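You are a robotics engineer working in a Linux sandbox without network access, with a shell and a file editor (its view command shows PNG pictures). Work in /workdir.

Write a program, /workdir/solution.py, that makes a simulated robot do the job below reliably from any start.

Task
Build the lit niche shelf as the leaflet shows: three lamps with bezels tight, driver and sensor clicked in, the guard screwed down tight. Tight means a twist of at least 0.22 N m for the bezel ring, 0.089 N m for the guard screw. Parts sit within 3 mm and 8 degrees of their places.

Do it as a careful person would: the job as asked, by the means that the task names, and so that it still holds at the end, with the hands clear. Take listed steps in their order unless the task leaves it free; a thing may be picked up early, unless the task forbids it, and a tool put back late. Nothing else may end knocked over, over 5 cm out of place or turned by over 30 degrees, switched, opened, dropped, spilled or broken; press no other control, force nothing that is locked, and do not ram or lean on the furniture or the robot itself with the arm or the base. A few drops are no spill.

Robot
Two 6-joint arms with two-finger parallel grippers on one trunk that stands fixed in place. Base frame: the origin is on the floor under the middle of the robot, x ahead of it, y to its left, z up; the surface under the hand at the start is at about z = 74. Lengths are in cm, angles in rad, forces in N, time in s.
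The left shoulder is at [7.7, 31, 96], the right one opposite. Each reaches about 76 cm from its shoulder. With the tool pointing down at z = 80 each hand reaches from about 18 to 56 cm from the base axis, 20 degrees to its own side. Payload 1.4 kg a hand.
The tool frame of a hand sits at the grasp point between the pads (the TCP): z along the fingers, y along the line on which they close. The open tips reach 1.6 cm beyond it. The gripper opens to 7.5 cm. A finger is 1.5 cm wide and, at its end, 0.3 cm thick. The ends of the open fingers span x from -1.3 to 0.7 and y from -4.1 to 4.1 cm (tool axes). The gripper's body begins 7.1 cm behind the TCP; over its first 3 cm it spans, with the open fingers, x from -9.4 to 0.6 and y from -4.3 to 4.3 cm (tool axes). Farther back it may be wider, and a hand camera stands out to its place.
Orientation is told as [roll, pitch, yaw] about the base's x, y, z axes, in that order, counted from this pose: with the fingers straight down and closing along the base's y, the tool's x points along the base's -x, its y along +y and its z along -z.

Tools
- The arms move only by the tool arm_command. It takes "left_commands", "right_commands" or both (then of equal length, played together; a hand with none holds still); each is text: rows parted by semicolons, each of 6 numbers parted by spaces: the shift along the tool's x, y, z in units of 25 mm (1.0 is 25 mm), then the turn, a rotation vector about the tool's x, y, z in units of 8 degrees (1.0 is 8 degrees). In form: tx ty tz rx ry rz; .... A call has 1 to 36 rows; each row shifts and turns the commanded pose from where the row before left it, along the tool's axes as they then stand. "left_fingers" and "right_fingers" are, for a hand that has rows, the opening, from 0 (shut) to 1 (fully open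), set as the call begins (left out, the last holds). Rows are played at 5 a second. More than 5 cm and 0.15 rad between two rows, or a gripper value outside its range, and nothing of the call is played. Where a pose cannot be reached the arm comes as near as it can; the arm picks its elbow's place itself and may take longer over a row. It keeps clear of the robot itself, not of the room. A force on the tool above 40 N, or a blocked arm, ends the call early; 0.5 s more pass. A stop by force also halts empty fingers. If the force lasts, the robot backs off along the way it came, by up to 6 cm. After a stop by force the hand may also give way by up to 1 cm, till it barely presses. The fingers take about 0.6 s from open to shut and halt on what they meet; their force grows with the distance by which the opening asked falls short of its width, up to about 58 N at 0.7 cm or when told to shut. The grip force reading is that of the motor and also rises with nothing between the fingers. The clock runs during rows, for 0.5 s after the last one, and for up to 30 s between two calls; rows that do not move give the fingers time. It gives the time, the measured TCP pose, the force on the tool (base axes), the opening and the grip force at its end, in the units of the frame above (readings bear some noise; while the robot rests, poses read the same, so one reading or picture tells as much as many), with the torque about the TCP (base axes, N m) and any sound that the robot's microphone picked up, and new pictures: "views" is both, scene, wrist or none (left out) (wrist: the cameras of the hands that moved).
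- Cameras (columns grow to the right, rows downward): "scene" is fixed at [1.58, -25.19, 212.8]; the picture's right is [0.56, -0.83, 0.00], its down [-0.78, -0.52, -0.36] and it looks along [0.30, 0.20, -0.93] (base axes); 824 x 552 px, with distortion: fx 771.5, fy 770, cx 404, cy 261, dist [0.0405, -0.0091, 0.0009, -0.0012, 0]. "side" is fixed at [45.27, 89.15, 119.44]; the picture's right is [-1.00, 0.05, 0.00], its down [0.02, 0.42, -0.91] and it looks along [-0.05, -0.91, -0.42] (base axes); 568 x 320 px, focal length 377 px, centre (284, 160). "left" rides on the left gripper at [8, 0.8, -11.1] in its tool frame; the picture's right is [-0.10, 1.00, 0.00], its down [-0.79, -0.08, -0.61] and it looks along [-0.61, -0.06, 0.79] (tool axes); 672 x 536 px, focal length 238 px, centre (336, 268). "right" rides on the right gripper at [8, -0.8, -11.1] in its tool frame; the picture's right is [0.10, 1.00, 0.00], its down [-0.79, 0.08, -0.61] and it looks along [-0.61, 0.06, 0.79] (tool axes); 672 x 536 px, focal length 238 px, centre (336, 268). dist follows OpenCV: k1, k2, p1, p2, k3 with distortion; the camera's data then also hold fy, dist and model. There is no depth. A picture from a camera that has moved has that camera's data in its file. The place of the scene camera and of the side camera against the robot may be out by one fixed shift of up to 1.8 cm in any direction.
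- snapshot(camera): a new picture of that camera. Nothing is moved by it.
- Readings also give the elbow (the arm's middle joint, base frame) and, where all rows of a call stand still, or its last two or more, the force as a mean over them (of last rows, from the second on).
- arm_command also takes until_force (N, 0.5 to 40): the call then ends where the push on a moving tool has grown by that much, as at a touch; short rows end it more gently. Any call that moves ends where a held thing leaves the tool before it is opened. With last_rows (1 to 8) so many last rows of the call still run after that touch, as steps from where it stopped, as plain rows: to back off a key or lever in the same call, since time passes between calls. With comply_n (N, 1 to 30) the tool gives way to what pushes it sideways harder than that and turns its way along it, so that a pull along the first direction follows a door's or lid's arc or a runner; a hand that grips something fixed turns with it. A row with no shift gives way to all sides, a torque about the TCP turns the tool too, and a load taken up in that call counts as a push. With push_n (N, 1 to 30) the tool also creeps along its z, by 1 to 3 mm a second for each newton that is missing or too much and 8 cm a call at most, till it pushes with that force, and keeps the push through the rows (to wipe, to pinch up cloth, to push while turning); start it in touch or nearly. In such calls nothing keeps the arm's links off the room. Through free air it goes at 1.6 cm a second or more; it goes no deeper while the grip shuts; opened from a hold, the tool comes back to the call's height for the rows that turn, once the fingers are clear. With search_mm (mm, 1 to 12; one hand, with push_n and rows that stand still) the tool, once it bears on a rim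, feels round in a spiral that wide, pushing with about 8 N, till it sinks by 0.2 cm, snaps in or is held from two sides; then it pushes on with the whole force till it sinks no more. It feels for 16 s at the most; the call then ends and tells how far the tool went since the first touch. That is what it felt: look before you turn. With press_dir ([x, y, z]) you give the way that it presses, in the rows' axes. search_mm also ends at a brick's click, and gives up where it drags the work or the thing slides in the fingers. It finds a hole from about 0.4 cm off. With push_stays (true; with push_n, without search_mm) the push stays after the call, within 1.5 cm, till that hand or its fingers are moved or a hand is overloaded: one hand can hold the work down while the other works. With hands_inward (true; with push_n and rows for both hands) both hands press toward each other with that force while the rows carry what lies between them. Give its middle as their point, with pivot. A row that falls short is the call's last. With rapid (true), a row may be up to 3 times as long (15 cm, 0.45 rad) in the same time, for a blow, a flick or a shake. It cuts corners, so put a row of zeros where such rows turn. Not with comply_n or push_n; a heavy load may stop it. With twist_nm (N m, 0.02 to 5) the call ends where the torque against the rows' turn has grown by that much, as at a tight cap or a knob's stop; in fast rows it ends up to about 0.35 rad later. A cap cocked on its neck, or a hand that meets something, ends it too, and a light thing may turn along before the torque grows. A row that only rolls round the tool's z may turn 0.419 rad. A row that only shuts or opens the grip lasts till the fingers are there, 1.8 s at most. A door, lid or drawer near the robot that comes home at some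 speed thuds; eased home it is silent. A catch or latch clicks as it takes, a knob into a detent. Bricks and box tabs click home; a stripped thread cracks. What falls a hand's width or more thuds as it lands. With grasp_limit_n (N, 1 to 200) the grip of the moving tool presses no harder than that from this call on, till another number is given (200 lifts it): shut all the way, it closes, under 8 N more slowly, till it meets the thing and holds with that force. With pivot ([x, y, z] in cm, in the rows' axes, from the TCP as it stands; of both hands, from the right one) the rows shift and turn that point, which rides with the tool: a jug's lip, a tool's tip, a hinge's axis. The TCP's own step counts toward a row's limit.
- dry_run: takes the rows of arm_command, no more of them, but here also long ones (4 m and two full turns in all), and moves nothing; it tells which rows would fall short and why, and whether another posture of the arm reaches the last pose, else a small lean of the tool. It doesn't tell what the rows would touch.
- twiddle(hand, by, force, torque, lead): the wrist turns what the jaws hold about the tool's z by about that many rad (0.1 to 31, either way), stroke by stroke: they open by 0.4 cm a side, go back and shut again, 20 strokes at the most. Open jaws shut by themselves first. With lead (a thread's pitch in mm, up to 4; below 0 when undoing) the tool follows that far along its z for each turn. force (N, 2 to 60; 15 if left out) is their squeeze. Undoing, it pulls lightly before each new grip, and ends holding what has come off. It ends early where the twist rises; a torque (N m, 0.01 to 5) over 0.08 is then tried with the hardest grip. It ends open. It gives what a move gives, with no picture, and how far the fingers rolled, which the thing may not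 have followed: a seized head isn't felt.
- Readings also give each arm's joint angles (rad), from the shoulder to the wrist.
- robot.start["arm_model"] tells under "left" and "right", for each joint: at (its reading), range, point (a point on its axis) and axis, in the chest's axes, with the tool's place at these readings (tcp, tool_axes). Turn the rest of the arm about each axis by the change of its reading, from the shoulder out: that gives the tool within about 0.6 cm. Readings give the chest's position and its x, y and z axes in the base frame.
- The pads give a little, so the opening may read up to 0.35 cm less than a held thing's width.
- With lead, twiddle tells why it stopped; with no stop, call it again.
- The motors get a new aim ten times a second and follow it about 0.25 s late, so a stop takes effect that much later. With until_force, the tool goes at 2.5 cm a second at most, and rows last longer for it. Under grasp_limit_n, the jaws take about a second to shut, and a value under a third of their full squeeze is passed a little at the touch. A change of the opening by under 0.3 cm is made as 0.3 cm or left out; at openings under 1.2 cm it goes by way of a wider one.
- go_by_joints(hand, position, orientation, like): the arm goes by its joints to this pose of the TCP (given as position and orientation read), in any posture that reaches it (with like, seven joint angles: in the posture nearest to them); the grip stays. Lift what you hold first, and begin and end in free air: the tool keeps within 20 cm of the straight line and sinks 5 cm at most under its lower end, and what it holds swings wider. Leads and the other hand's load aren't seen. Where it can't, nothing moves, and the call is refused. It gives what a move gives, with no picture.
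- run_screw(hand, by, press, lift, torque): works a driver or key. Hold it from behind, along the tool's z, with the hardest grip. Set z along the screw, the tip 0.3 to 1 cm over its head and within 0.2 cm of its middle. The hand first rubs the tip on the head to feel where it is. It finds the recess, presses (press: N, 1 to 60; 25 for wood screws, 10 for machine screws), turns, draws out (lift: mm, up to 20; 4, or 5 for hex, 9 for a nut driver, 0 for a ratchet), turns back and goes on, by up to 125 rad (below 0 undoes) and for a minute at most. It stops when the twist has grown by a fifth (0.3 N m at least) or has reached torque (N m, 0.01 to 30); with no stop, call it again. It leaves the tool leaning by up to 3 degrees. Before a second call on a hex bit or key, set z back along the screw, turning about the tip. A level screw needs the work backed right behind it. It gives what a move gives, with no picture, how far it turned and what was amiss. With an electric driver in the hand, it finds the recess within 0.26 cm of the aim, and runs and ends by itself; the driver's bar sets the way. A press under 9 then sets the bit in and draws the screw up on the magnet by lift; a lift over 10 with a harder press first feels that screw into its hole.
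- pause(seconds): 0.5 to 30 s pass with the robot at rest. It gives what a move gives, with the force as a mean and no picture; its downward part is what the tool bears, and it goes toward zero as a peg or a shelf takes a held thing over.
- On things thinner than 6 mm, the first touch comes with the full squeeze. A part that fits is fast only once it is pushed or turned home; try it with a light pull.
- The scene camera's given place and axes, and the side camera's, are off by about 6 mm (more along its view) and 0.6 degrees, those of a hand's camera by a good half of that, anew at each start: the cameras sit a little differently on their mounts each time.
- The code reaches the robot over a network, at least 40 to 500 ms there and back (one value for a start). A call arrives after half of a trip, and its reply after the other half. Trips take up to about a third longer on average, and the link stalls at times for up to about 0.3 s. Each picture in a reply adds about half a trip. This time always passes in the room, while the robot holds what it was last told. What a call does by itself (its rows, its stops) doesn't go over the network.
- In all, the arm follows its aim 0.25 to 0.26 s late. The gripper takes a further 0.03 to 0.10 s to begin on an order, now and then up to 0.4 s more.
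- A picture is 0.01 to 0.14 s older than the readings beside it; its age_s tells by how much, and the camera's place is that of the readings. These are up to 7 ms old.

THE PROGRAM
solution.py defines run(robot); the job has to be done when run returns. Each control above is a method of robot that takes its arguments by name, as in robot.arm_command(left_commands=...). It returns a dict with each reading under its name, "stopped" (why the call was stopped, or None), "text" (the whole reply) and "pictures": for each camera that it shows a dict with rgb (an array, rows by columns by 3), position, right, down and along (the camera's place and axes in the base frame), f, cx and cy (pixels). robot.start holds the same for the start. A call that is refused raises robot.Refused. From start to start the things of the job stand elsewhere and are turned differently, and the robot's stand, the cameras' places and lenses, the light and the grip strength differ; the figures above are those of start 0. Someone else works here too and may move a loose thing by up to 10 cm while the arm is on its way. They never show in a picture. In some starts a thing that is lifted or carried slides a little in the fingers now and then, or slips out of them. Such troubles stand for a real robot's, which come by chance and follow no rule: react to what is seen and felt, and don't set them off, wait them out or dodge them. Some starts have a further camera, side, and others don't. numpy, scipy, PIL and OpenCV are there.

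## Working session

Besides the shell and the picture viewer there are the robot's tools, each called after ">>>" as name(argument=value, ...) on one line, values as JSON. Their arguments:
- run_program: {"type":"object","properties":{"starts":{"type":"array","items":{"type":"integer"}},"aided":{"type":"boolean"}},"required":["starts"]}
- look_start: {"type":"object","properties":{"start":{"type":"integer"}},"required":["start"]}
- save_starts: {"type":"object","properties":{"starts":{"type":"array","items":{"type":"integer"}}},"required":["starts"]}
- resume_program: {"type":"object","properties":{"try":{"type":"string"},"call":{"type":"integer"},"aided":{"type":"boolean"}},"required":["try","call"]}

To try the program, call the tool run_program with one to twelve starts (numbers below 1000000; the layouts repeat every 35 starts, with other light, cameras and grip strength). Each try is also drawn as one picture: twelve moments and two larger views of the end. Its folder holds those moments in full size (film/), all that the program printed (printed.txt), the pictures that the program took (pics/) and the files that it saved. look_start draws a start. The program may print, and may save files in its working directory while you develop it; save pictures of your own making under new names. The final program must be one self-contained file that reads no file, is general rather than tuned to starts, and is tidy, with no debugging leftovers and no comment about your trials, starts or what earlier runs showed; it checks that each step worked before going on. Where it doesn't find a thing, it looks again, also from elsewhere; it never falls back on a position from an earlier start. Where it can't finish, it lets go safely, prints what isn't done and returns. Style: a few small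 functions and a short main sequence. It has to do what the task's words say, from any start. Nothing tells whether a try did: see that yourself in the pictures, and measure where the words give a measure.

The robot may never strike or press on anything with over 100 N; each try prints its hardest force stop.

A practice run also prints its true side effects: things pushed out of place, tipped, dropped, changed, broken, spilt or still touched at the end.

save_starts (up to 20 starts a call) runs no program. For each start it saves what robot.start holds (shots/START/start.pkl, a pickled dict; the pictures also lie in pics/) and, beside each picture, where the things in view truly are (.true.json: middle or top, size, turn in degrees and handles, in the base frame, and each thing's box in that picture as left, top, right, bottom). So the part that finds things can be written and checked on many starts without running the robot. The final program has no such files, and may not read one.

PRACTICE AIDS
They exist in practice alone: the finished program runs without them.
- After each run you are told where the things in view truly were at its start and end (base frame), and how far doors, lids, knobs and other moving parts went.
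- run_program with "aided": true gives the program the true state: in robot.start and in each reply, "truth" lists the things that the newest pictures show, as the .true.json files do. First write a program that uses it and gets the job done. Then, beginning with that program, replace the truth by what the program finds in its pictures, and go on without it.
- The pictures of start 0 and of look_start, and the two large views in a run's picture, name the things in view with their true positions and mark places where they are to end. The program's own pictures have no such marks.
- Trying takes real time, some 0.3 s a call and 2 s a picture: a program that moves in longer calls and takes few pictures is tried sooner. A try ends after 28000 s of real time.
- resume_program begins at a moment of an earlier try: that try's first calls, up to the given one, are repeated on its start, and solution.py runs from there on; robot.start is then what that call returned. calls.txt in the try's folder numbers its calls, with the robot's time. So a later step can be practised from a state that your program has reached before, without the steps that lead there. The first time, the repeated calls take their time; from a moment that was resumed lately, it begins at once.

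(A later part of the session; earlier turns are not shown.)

>>> run_program(starts=[1,2,3,4,5,7,8,9,13,16,20,28], aided=true)

```text
start 1: the program ran to its end; ended at 906 s after 325 calls; force stops 0; side effects: none; picture: runs/039_start1/film.png
truly, at the start (base frame, cm): niche shelf middle [36.1, 4.7, 75.4], turned -86.0 degrees; lamp housing middle [21.6, 46.4, 76.3], turned -97.0 degrees; light module middle [37.2, 45.0, 76.2], turned -90.0 degrees; diffuser middle [51.9, 46.2, 75.2], turned -177.0 degrees; lamp housing middle [42.6, 26.8, 76.2], turned 95.0 degrees; light module middle [53.2, 36.5, 75.2], turned -42.0 degrees; diffuser middle [45.2, 36.0, 75.5], turned -90.0 degrees; lamp housing middle [27.5, 27.0, 76.2], turned -90.0 degrees; light module middle [34.8, 26.6, 76.1], turned -15.0 degrees; diffuser middle [62.3, 27.9, 74.6], turned 95.0 degrees; driver guard middle [41.1, -22.8, 75.5], turned -90.0 degrees; bezel ring middle [26.0, -17.0, 76.0], turned -90.0 degrees; bezel ring middle [50.6, -10.4, 75.6], turned 85.0 degrees; bezel ring middle [21.5, -39.2, 75.7], turned 128.0 degrees; plug-in driver middle [34.0, -20.8, 76.6], turned -90.0 degrees; touch sensor middle [24.3, -25.0, 76.0], turned -169.0 degrees
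truly, at the end (base frame, cm): niche shelf middle [31.9, 4.6, 75.4], turned -89.0 degrees; lamp housing middle [21.6, 46.4, 76.3], turned -97.0 degrees; light module middle [37.2, 45.0, 76.2], turned -90.0 degrees; diffuser middle [51.9, 46.2, 75.2], turned -177.0 degrees; lamp housing middle [42.6, 26.8, 76.2], turned 95.0 degrees; light module middle [53.2, 36.5, 75.2], turned -42.0 degrees; diffuser middle [45.2, 36.0, 75.5], turned -90.0 degrees; lamp housing middle [27.5, 27.0, 76.2], turned -90.0 degrees; light module middle [34.8, 26.6, 76.1], turned -15.0 degrees; diffuser middle [62.3, 27.9, 74.6], turned 95.0 degrees; driver guard middle [36.6, 7.9, 77.4], turned -88.0 degrees; bezel ring middle [26.0, -17.0, 76.0], turned -90.0 degrees; bezel ring middle [50.6, -10.4, 75.6], turned 85.0 degrees; bezel ring middle [21.5, -39.2, 75.7], turned 128.0 degrees; plug-in driver middle [36.7, 8.0, 76.2], turned -88.0 degrees; touch sensor middle [24.3, -25.0, 76.0], turned -169.0 degrees

start 2: the program ran to its end; ended at 727 s after 290 calls; force stops 0; side effects: none; picture: runs/039_start2/film.png
truly, at the start (base frame, cm): niche shelf middle [43.2, 0.5, 75.4], turned -4.0 degrees; lamp housing middle [32.4, 44.2, 76.2], turned -90.0 degrees; light module middle [42.2, 44.1, 76.2], turned -90.0 degrees; diffuser middle [59.5, 43.6, 74.6], turned 178.0 degrees; lamp housing middle [32.4, 35.2, 76.2], turned -90.0 degrees; light module middle [42.1, 35.1, 76.2], turned -90.0 degrees; diffuser middle [52.2, 35.5, 75.5], turned -61.0 degrees; lamp housing middle [32.3, 26.2, 76.2], turned -90.0 degrees; light module middle [43.2, 23.2, 76.1], turned 98.0 degrees; diffuser middle [57.4, 25.8, 75.1], turned 126.0 degrees; driver guard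 middle [46.1, -22.8, 75.5], turned -90.0 degrees; bezel ring middle [32.5, -14.5, 76.0], turned 100.0 degrees; bezel ring middle [31.0, -26.0, 76.0], turned -90.0 degrees; bezel ring middle [26.8, -39.7, 75.7], turned 9.0 degrees; plug-in driver middle [39.0, -20.8, 76.6], turned -90.0 degrees; touch sensor middle [42.2, -37.8, 76.0], turned -22.0 degrees
truly, at the end (base frame, cm): niche shelf middle [32.0, 5.1, 75.4], turned 91.0 degrees; lamp housing middle [32.4, 44.2, 76.2], turned -90.0 degrees; light module middle [42.2, 44.1, 76.2], turned -90.0 degrees; diffuser middle [59.5, 43.6, 74.6], turned 178.0 degrees; lamp housing middle [32.4, 35.2, 76.2], turned -90.0 degrees; light module middle [42.1, 35.1, 76.2], turned -90.0 degrees; diffuser middle [52.2, 35.5, 75.5], turned -61.0 degrees; lamp housing middle [32.3, 26.2, 76.2], turned -90.0 degrees; light module middle [43.2, 23.2, 76.1], turned 98.0 degrees; diffuser middle [57.4, 25.8, 75.1], turned 126.0 degrees; driver guard middle [27.2, 1.9, 77.4], turned -90.0 degrees; bezel ring middle [32.5, -14.5, 76.0], turned 101.0 degrees; bezel ring middle [31.0, -26.0, 76.0], turned -90.0 degrees; bezel ring middle [26.8, -39.7, 75.7], turned 9.0 degrees; plug-in driver middle [27.3, 1.8, 76.2], turned 91.0 degrees; touch sensor middle [46.7, -33.0, 76.0], turned -19.0 degrees

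start 3: the program ran to its end; ended at 1004 s after 363 calls; force stops 0; side effects: none; picture: runs/039_start3/film.png
truly, at the start (base frame, cm): niche shelf middle [43.4, 1.5, 75.4], turned -2.0 degrees; lamp housing middle [20.3, 42.2, 75.8], turned 110.0 degrees; light module middle [37.4, 39.0, 76.2], turned 83.0 degrees; diffuser middle [50.1, 39.1, 75.5], turned 66.0 degrees; lamp housing middle [27.5, 31.0, 76.2], turned -90.0 degrees; light module middle [37.2, 31.0, 76.2], turned -90.0 degrees; diffuser middle [45.2, 31.0, 75.5], turned -90.0 degrees; lamp housing middle [27.5, 22.0, 76.2], turned -90.0 degrees; light module middle [37.2, 18.0, 75.9], turned -12.0 degrees; diffuser middle [58.3, 19.6, 74.6], turned 152.0 degrees; driver guard middle [41.1, -27.8, 75.5], turned -90.0 degrees; bezel ring middle [26.8, -15.7, 75.6], turned 66.0 degrees; bezel ring middle [26.0, -31.0, 76.0], turned -90.0 degrees; bezel ring middle [22.3, -41.0, 76.0], turned -104.0 degrees; plug-in driver middle [34.0, -25.8, 76.6], turned -90.0 degrees; touch sensor middle [49.6, -44.6, 75.1], turned 135.0 degrees
truly, at the end (base frame, cm): niche shelf middle [31.8, 0.5, 75.4], turned 91.0 degrees; lamp housing middle [20.3, 42.2, 75.8], turned 110.0 degrees; light module middle [37.4, 39.0, 76.2], turned 83.0 degrees; diffuser middle [50.1, 39.1, 75.5], turned 66.0 degrees; lamp housing middle [27.5, 31.0, 76.2], turned -90.0 degrees; light module middle [37.2, 31.0, 76.2], turned -90.0 degrees; diffuser middle [45.2, 31.0, 75.5], turned -90.0 degrees; lamp housing middle [27.5, 22.0, 76.2], turned -90.0 degrees; light module middle [32.2, 54.1, 75.2], turned -177.0 degrees; diffuser middle [58.3, 19.6, 74.6], turned 152.0 degrees; driver guard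 middle [27.0, -2.7, 77.4], turned -89.0 degrees; bezel ring middle [35.0, -50.4, 75.1], turned -79.0 degrees; bezel ring middle [26.0, -31.0, 76.0], turned -90.0 degrees; bezel ring middle [22.3, -41.0, 76.0], turned -104.0 degrees; plug-in driver middle [27.1, -2.8, 76.2], turned 91.0 degrees; touch sensor middle [49.6, -44.6, 75.1], turned 135.0 degrees

start 4: the program ran to its end; ended at 953 s after 334 calls; force stops 0; side effects: none; picture: runs/039_start4/film.png
truly, at the start (base frame, cm): niche shelf middle [46.4, 7.1, 75.4], turned 13.0 degrees; lamp housing middle [38.3, 52.3, 76.2], turned -92.0 degrees; light module middle [47.1, 52.6, 76.2], turned -2.0 degrees; diffuser middle [58.6, 49.5, 75.5], turned 15.0 degrees; lamp housing middle [38.0, 43.3, 76.2], turned -91.0 degrees; light module middle [47.8, 43.0, 76.2], turned -91.0 degrees; diffuser middle [55.7, 40.6, 75.5], turned 98.0 degrees; lamp housing middle [37.8, 34.3, 76.2], turned -91.0 degrees; light module middle [47.6, 34.0, 76.2], turned -91.0 degrees; diffuser middle [60.4, 29.9, 75.2], turned -88.0 degrees; driver guard middle [52.3, -18.6, 75.5], turned -91.0 degrees; bezel ring middle [38.3, -12.3, 76.0], turned -156.0 degrees; bezel ring middle [37.2, -21.6, 76.0], turned -91.0 degrees; bezel ring middle [40.4, -35.0, 75.9], turned 64.0 degrees; plug-in driver middle [45.3, -16.5, 76.6], turned -91.0 degrees; touch sensor middle [42.7, -26.7, 76.0], turned 117.0 degrees
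truly, at the end (base frame, cm): niche shelf middle [33.9, 11.7, 75.4], turned 92.0 degrees; lamp housing middle [38.3, 52.3, 76.2], turned -92.0 degrees; light module middle [47.1, 52.6, 76.2], turned -2.0 degrees; diffuser middle [58.6, 49.5, 75.5], turned 15.0 degrees; lamp housing middle [38.0, 43.3, 76.2], turned -91.0 degrees; light module middle [47.8, 43.0, 76.2], turned -91.0 degrees; diffuser middle [55.7, 40.6, 75.5], turned 98.0 degrees; lamp housing middle [37.8, 34.3, 76.2], turned -91.0 degrees; light module middle [47.6, 34.0, 76.2], turned -91.0 degrees; diffuser middle [60.4, 29.9, 75.2], turned -88.0 degrees; driver guard middle [29.3, 8.3, 77.4], turned -88.0 degrees; bezel ring middle [38.3, -12.3, 76.0], turned -156.0 degrees; bezel ring middle [37.2, -21.6, 76.0], turned -91.0 degrees; bezel ring middle [40.4, -35.0, 75.9], turned 64.0 degrees; plug-in driver middle [29.2, 8.3, 76.2], turned 92.0 degrees; touch sensor middle [42.7, -26.7, 76.0], turned 117.0 degrees

start 5: the program ran to its end; ended at 1099 s after 408 calls; force stops 0; side effects: none; picture: runs/039_start5/film.png
truly, at the start (base frame, cm): niche shelf middle [58.1, -3.7, 75.4], turned -171.0 degrees; lamp housing middle [40.8, 39.7, 76.2], turned -86.0 degrees; light module middle [55.2, 43.3, 76.1], turned 122.0 degrees; diffuser middle [75.5, 28.8, 74.6], turned -18.0 degrees; lamp housing middle [41.4, 30.7, 76.2], turned -86.0 degrees; light module middle [51.2, 31.4, 76.2], turned -86.0 degrees; diffuser middle [59.1, 32.0, 75.5], turned -86.0 degrees; lamp housing middle [42.1, 21.8, 76.2], turned -86.0 degrees; light module middle [51.8, 22.5, 76.2], turned -86.0 degrees; diffuser middle [66.2, 17.4, 74.6], turned -51.0 degrees; driver guard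 middle [56.3, -27.7, 75.5], turned -90.0 degrees; bezel ring middle [41.1, -22.0, 76.0], turned -90.0 degrees; bezel ring middle [41.2, -31.0, 76.0], turned -90.0 degrees; bezel ring middle [36.5, -44.0, 75.7], turned 21.0 degrees; plug-in driver middle [49.1, -25.7, 76.6], turned -90.0 degrees; touch sensor middle [47.8, -42.1, 76.0], turned 51.0 degrees
truly, at the end (base frame, cm): niche shelf middle [38.3, 2.4, 75.4], turned 90.0 degrees; lamp housing middle [40.8, 39.7, 76.2], turned -86.0 degrees; light module middle [55.2, 43.3, 76.1], turned 122.0 degrees; diffuser middle [75.5, 28.8, 74.6], turned -18.0 degrees; lamp housing middle [41.4, 30.7, 76.2], turned -86.0 degrees; light module middle [51.2, 31.4, 76.2], turned -86.0 degrees; diffuser middle [59.1, 32.0, 75.5], turned -86.0 degrees; lamp housing middle [42.1, 21.8, 76.2], turned -86.0 degrees; light module middle [51.8, 22.5, 76.2], turned -86.0 degrees; diffuser middle [66.2, 17.4, 74.6], turned -51.0 degrees; driver guard middle [33.5, -0.8, 77.4], turned -91.0 degrees; bezel ring middle [41.1, -22.0, 76.0], turned -90.0 degrees; bezel ring middle [41.2, -31.0, 76.0], turned -90.0 degrees; bezel ring middle [36.5, -44.0, 75.7], turned 21.0 degrees; plug-in driver middle [33.5, -0.8, 76.2], turned 89.0 degrees; touch sensor middle [47.8, -42.1, 76.0], turned 51.0 degrees

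start 7: the program ran to its end; ended at 655 s after 252 calls; force stops 0; side effects: none; picture: runs/039_start7/film.png
truly, at the start (base frame, cm): niche shelf middle [44.6, 12.7, 75.4], turned 10.0 degrees; lamp housing middle [36.5, 48.3, 76.2], turned -88.0 degrees; light module middle [46.2, 48.7, 76.2], turned -88.0 degrees; diffuser middle [58.1, 49.9, 75.5], turned -122.0 degrees; lamp housing middle [36.8, 39.4, 76.2], turned -88.0 degrees; light module middle [46.5, 39.7, 76.2], turned -88.0 degrees; diffuser middle [54.5, 39.9, 75.5], turned -88.0 degrees; lamp housing middle [37.1, 30.4, 76.2], turned -88.0 degrees; light module middle [45.8, 26.8, 75.8], turned 179.0 degrees; diffuser middle [66.6, 34.4, 74.6], turned 46.0 degrees; driver guard middle [51.1, -17.8, 75.5], turned -90.0 degrees; bezel ring middle [36.0, -12.0, 76.0], turned -90.0 degrees; bezel ring middle [36.5, -22.4, 76.0], turned -90.0 degrees; bezel ring middle [34.2, -31.5, 76.0], turned 80.0 degrees; plug-in driver middle [44.0, -15.8, 76.6], turned -90.0 degrees; touch sensor middle [44.8, -38.5, 75.1], turned 165.0 degrees
truly, at the end (base frame, cm): niche shelf middle [33.4, 8.6, 75.4], turned 93.0 degrees; lamp housing middle [36.5, 48.3, 76.2], turned -88.0 degrees; light module middle [46.2, 48.7, 76.2], turned -88.0 degrees; diffuser middle [58.1, 49.9, 75.5], turned -122.0 degrees; lamp housing middle [36.8, 39.4, 76.2], turned -88.0 degrees; light module middle [46.5, 39.7, 76.2], turned -88.0 degrees; diffuser middle [54.5, 39.9, 75.5], turned -88.0 degrees; lamp housing middle [37.1, 30.4, 76.2], turned -88.0 degrees; light module middle [45.8, 26.8, 75.8], turned 179.0 degrees; diffuser middle [66.6, 34.4, 74.6], turned 46.0 degrees; driver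 guard middle [28.8, 5.2, 77.4], turned -88.0 degrees; bezel ring middle [36.0, -12.0, 76.0], turned -90.0 degrees; bezel ring middle [36.5, -22.4, 76.0], turned -90.0 degrees; bezel ring middle [34.2, -31.5, 76.0], turned 80.0 degrees; plug-in driver middle [28.7, 5.2, 76.2], turned 93.0 degrees; touch sensor middle [44.8, -38.5, 75.1], turned 165.0 degrees

start 8: the program ran to its end; ended at 735 s after 271 calls; force stops 0; side effects: none; picture: runs/039_start8/film.png
truly, at the start (base frame, cm): niche shelf middle [45.8, -0.8, 75.4], turned -89.0 degrees; lamp housing middle [32.0, 44.4, 76.1], turned -117.0 degrees; light module middle [47.8, 44.1, 75.8], turned -171.0 degrees; diffuser middle [55.2, 40.0, 75.5], turned -90.0 degrees; lamp housing middle [37.5, 31.0, 76.2], turned -90.0 degrees; light module middle [56.5, 33.3, 76.1], turned 100.0 degrees; diffuser middle [53.7, 24.6, 75.5], turned -103.0 degrees; lamp housing middle [37.5, 22.0, 76.2], turned -90.0 degrees; light module middle [59.3, 14.2, 75.2], turned -146.0 degrees; diffuser middle [67.7, 21.9, 74.6], turned 164.0 degrees; driver guard middle [51.1, -33.8, 75.5], turned 97.0 degrees; bezel ring middle [60.3, -15.3, 75.1], turned 116.0 degrees; bezel ring middle [36.0, -31.0, 76.0], turned -90.0 degrees; bezel ring middle [34.0, -44.2, 75.9], turned -29.0 degrees; plug-in driver middle [44.0, -25.8, 76.6], turned -90.0 degrees; touch sensor middle [33.1, -37.1, 76.0], turned -36.0 degrees
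truly, at the end (base frame, cm): niche shelf middle [33.9, 0.1, 75.4], turned -91.0 degrees; lamp housing middle [32.0, 44.4, 76.1], turned -117.0 degrees; light module middle [47.8, 44.1, 75.8], turned -171.0 degrees; diffuser middle [55.2, 40.0, 75.5], turned -90.0 degrees; lamp housing middle [37.5, 31.0, 76.2], turned -90.0 degrees; light module middle [56.5, 33.3, 76.1], turned 100.0 degrees; diffuser middle [53.7, 24.6, 75.5], turned -103.0 degrees; lamp housing middle [37.5, 22.0, 76.2], turned -90.0 degrees; light module middle [59.3, 14.2, 75.2], turned -146.0 degrees; diffuser middle [67.7, 21.9, 74.6], turned 164.0 degrees; driver guard middle [38.7, 3.3, 77.4], turned -91.0 degrees; bezel ring middle [60.3, -15.3, 75.1], turned 116.0 degrees; bezel ring middle [36.0, -31.0, 76.0], turned -90.0 degrees; bezel ring middle [34.0, -44.2, 75.9], turned -29.0 degrees; plug-in driver middle [38.8, 3.3, 76.2], turned -90.0 degrees; touch sensor middle [33.1, -37.1, 76.0], turned -36.0 degrees

start 9: the program ran to its end; ended at 691 s after 247 calls; force stops 0; side effects: none; picture: runs/039_start9/film.png
truly, at the start (base frame, cm): niche shelf middle [49.2, 6.3, 75.4], turned -5.0 degrees; lamp housing middle [37.7, 50.9, 76.2], turned -90.0 degrees; light module middle [47.5, 50.8, 76.2], turned -90.0 degrees; diffuser middle [60.2, 50.6, 75.5], turned 119.0 degrees; lamp housing middle [37.7, 41.9, 76.2], turned -90.0 degrees; light module middle [47.3, 43.9, 76.2], turned 81.0 degrees; diffuser middle [58.8, 41.0, 75.5], turned -18.0 degrees; lamp housing middle [37.6, 32.9, 76.2], turned -90.0 degrees; light module middle [62.4, 24.9, 75.2], turned 14.0 degrees; diffuser middle [55.4, 32.8, 75.5], turned -90.0 degrees; driver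 guard middle [50.3, -22.2, 75.5], turned -82.0 degrees; bezel ring middle [36.0, -12.0, 76.0], turned -90.0 degrees; bezel ring middle [37.0, -20.0, 76.0], turned -66.0 degrees; bezel ring middle [33.6, -33.8, 75.8], turned -143.0 degrees; plug-in driver middle [44.0, -15.8, 76.6], turned -90.0 degrees; touch sensor middle [41.8, -32.4, 76.0], turned -95.0 degrees
truly, at the end (base frame, cm): niche shelf middle [34.1, 10.8, 75.4], turned 91.0 degrees; lamp housing middle [37.7, 50.9, 76.2], turned -90.0 degrees; light module middle [47.5, 50.8, 76.2], turned -90.0 degrees; diffuser middle [60.2, 50.6, 75.5], turned 119.0 degrees; lamp housing middle [37.7, 41.9, 76.2], turned -90.0 degrees; light module middle [47.3, 43.9, 76.2], turned 81.0 degrees; diffuser middle [58.8, 41.0, 75.5], turned -18.0 degrees; lamp housing middle [37.6, 32.9, 76.2], turned -90.0 degrees; light module middle [62.4, 24.9, 75.2], turned 14.0 degrees; diffuser middle [55.4, 32.8, 75.5], turned -90.0 degrees; driver guard middle [29.2, 7.5, 77.4], turned -89.0 degrees; bezel ring middle [36.0, -12.0, 76.0], turned -90.0 degrees; bezel ring middle [37.0, -20.0, 76.0], turned -66.0 degrees; bezel ring middle [33.6, -33.8, 75.8], turned -143.0 degrees; plug-in driver middle [29.3, 7.6, 76.2], turned 91.0 degrees; touch sensor middle [41.8, -32.4, 76.0], turned -95.0 degrees

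start 13: the program ran to its end; ended at 636 s after 232 calls; force stops 0; side effects: none; picture: runs/039_start13/film.png
truly, at the start (base frame, cm): niche shelf middle [41.2, 2.7, 75.4], turned -160.0 degrees; lamp housing middle [32.5, 45.0, 76.2], turned -90.0 degrees; light module middle [40.9, 49.2, 75.5], turned 75.0 degrees; diffuser middle [50.2, 45.0, 75.5], turned -90.0 degrees; lamp housing middle [32.5, 36.0, 76.2], turned -90.0 degrees; light module middle [40.6, 33.2, 76.1], turned -147.0 degrees; diffuser middle [52.2, 35.6, 75.5], turned -9.0 degrees; lamp housing middle [32.5, 27.0, 76.2], turned -90.0 degrees; light module middle [42.2, 27.0, 76.2], turned -90.0 degrees; diffuser middle [64.4, 30.9, 74.6], turned -92.0 degrees; driver guard middle [46.1, -22.8, 75.5], turned -90.0 degrees; bezel ring middle [31.0, -17.0, 76.0], turned -90.0 degrees; bezel ring middle [31.0, -26.0, 76.0], turned -90.0 degrees; bezel ring middle [27.6, -35.2, 76.0], turned -13.0 degrees; plug-in driver middle [38.4, -24.2, 76.6], turned -107.0 degrees; touch sensor middle [25.6, -24.2, 75.1], turned -6.0 degrees
truly, at the end (base frame, cm): niche shelf middle [31.9, 4.6, 75.4], turned 88.0 degrees; lamp housing middle [32.5, 45.0, 76.2], turned -90.0 degrees; light module middle [40.9, 49.2, 75.5], turned 75.0 degrees; diffuser middle [50.2, 45.0, 75.5], turned -90.0 degrees; lamp housing middle [32.5, 36.0, 76.2], turned -90.0 degrees; light module middle [40.6, 33.2, 76.1], turned -147.0 degrees; diffuser middle [52.2, 35.6, 75.5], turned -9.0 degrees; lamp housing middle [32.5, 27.0, 76.2], turned -90.0 degrees; light module middle [42.2, 27.0, 76.2], turned -90.0 degrees; diffuser middle [64.4, 30.9, 74.6], turned -92.0 degrees; driver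 guard middle [27.0, 1.4, 77.4], turned -92.0 degrees; bezel ring middle [31.0, -17.0, 76.0], turned -90.0 degrees; bezel ring middle [31.0, -26.0, 76.0], turned -90.0 degrees; bezel ring middle [27.6, -35.2, 76.0], turned -13.0 degrees; plug-in driver middle [27.0, 1.5, 76.2], turned 88.0 degrees; touch sensor middle [25.6, -24.2, 75.1], turned -6.0 degrees

start 16: the program ran to its end; ended at 869 s after 342 calls; force stops 1, the hardest at 40 N; side effects: none; picture: runs/039_start16/film.png
truly, at the start (base frame, cm): niche shelf middle [33.7, 4.5, 75.4], turned -88.0 degrees; lamp housing middle [27.3, 47.6, 76.2], turned -90.0 degrees; light module middle [38.0, 45.5, 76.1], turned 177.0 degrees; diffuser middle [52.2, 43.3, 75.1], turned -137.0 degrees; lamp housing middle [27.3, 38.7, 76.2], turned -90.0 degrees; light module middle [37.1, 38.7, 76.2], turned -90.0 degrees; diffuser middle [45.1, 38.7, 75.5], turned -90.0 degrees; lamp housing middle [27.4, 29.7, 76.2], turned -90.0 degrees; light module middle [37.1, 29.7, 76.2], turned -90.0 degrees; diffuser middle [49.3, 26.3, 75.2], turned -125.0 degrees; driver guard middle [41.2, -25.5, 75.5], turned -89.0 degrees; bezel ring middle [26.0, -17.0, 76.0], turned -90.0 degrees; bezel ring middle [26.0, -26.0, 76.0], turned -90.0 degrees; bezel ring middle [27.9, -34.4, 76.0], turned -167.0 degrees; plug-in driver middle [34.0, -20.8, 76.6], turned -90.0 degrees; touch sensor middle [41.3, -37.6, 76.0], turned -137.0 degrees
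truly, at the end (base frame, cm): niche shelf middle [32.4, 5.6, 75.4], turned -90.0 degrees; lamp housing middle [27.3, 47.6, 76.2], turned -90.0 degrees; light module middle [38.0, 45.5, 76.1], turned 177.0 degrees; diffuser middle [52.2, 43.3, 75.1], turned -137.0 degrees; lamp housing middle [27.3, 38.7, 76.2], turned -90.0 degrees; light module middle [37.1, 38.7, 76.2], turned -90.0 degrees; diffuser middle [45.1, 38.7, 75.5], turned -90.0 degrees; lamp housing middle [27.4, 29.7, 76.2], turned -90.0 degrees; light module middle [37.1, 29.7, 76.2], turned -90.0 degrees; diffuser middle [49.3, 26.3, 75.2], turned -125.0 degrees; driver guard middle [37.2, 8.9, 77.4], turned -90.0 degrees; bezel ring middle [26.0, -17.0, 76.0], turned -90.0 degrees; bezel ring middle [26.0, -26.0, 76.0], turned -90.0 degrees; bezel ring middle [27.9, -34.4, 76.0], turned -167.0 degrees; plug-in driver middle [37.2, 8.8, 76.2], turned -90.0 degrees; touch sensor middle [41.3, -37.6, 76.0], turned -137.0 degrees

start 20: the program ran to its end; ended at 180 s after 66 calls; force stops 0; side effects: none; picture: runs/039_start20/film.png
truly, at the start (base frame, cm): niche shelf middle [48.5, 9.6, 75.4], turned 0.0 degrees; lamp housing middle [30.9, 52.6, 76.0], turned -45.0 degrees; light module middle [46.1, 55.5, 75.2], turned 136.0 degrees; diffuser middle [59.7, 51.2, 75.5], turned -170.0 degrees; lamp housing middle [37.5, 41.0, 76.2], turned -90.0 degrees; light module middle [46.7, 37.6, 76.1], turned -7.0 degrees; diffuser middle [55.2, 41.0, 75.5], turned -90.0 degrees; lamp housing middle [37.5, 32.0, 76.2], turned -90.0 degrees; light module middle [50.8, 25.0, 75.2], turned 125.0 degrees; diffuser middle [71.8, 35.6, 74.6], turned -143.0 degrees; driver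 guard middle [52.1, -22.9, 75.5], turned 86.0 degrees; bezel ring middle [36.2, -5.0, 75.1], turned -163.0 degrees; bezel ring middle [36.0, -21.0, 76.0], turned -90.0 degrees; bezel ring middle [33.2, -32.5, 75.9], turned 15.0 degrees; plug-in driver middle [44.0, -15.8, 76.6], turned -90.0 degrees; touch sensor middle [57.1, -38.0, 75.1], turned -102.0 degrees
truly, at the end (base frame, cm): niche shelf middle [48.2, 9.3, 75.4], turned 1.0 degrees; lamp housing middle [30.9, 52.6, 76.0], turned -45.0 degrees; light module middle [46.1, 55.5, 75.2], turned 136.0 degrees; diffuser middle [59.7, 51.2, 75.5], turned -170.0 degrees; lamp housing middle [37.5, 41.0, 76.2], turned -90.0 degrees; light module middle [46.7, 37.6, 76.1], turned -7.0 degrees; diffuser middle [55.2, 41.0, 75.5], turned -90.0 degrees; lamp housing middle [37.5, 32.0, 76.2], turned -90.0 degrees; light module middle [50.8, 25.0, 75.2], turned 125.0 degrees; diffuser middle [71.8, 35.6, 74.6], turned -143.0 degrees; driver guard middle [52.1, -22.9, 75.5], turned 86.0 degrees; bezel ring middle [34.6, -46.4, 75.1], turned 17.0 degrees; bezel ring middle [36.0, -21.0, 76.0], turned -90.0 degrees; bezel ring middle [33.2, -32.5, 75.9], turned 15.0 degrees; plug-in driver middle [44.0, -15.8, 76.6], turned -90.0 degrees; touch sensor middle [57.1, -38.0, 75.1], turned -102.0 degrees

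start 28: the program ran to its end; ended at 595 s after 234 calls; force stops 0; side effects: none; picture: runs/039_start28/film.png
truly, at the start (base frame, cm): niche shelf middle [50.0, 6.0, 75.4], turned 17.0 degrees; lamp housing middle [37.9, 44.3, 76.2], turned -85.0 degrees; light module middle [49.5, 41.1, 76.1], turned 173.0 degrees; diffuser middle [61.5, 44.2, 75.4], turned -82.0 degrees; lamp housing middle [38.7, 35.3, 76.2], turned -85.0 degrees; light module middle [45.9, 34.4, 76.1], turned 0.0 degrees; diffuser middle [61.5, 34.9, 75.5], turned 12.0 degrees; lamp housing middle [39.5, 26.4, 76.2], turned -85.0 degrees; light module middle [49.2, 27.2, 76.2], turned -85.0 degrees; diffuser middle [59.1, 26.9, 75.5], turned -34.0 degrees; driver guard middle [51.1, -22.8, 75.5], turned -90.0 degrees; bezel ring middle [36.0, -17.0, 76.0], turned -90.0 degrees; bezel ring middle [36.0, -26.0, 76.0], turned -90.0 degrees; bezel ring middle [39.8, -37.8, 76.0], turned 67.0 degrees; plug-in driver middle [44.0, -20.8, 76.6], turned -90.0 degrees; touch sensor middle [48.1, -37.5, 76.0], turned -178.0 degrees
truly, at the end (base frame, cm): niche shelf middle [34.1, 5.0, 75.4], turned 90.0 degrees; lamp housing middle [37.9, 44.3, 76.2], turned -85.0 degrees; light module middle [49.5, 41.1, 76.1], turned 173.0 degrees; diffuser middle [61.5, 44.2, 75.4], turned -82.0 degrees; lamp housing middle [38.7, 35.3, 76.2], turned -85.0 degrees; light module middle [45.9, 34.4, 76.1], turned 0.0 degrees; diffuser middle [61.5, 34.9, 75.5], turned 12.0 degrees; lamp housing middle [39.5, 26.4, 76.2], turned -85.0 degrees; light module middle [49.2, 27.2, 76.2], turned -85.0 degrees; diffuser middle [59.1, 26.9, 75.5], turned -34.0 degrees; driver guard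 middle [29.2, 1.9, 77.4], turned -90.0 degrees; bezel ring middle [36.0, -17.0, 76.0], turned -90.0 degrees; bezel ring middle [36.0, -26.0, 76.0], turned -90.0 degrees; bezel ring middle [39.8, -37.8, 76.0], turned 67.0 degrees; plug-in driver middle [29.3, 1.8, 76.2], turned 90.0 degrees; touch sensor middle [48.1, -37.5, 76.0], turned -178.0 degrees
```

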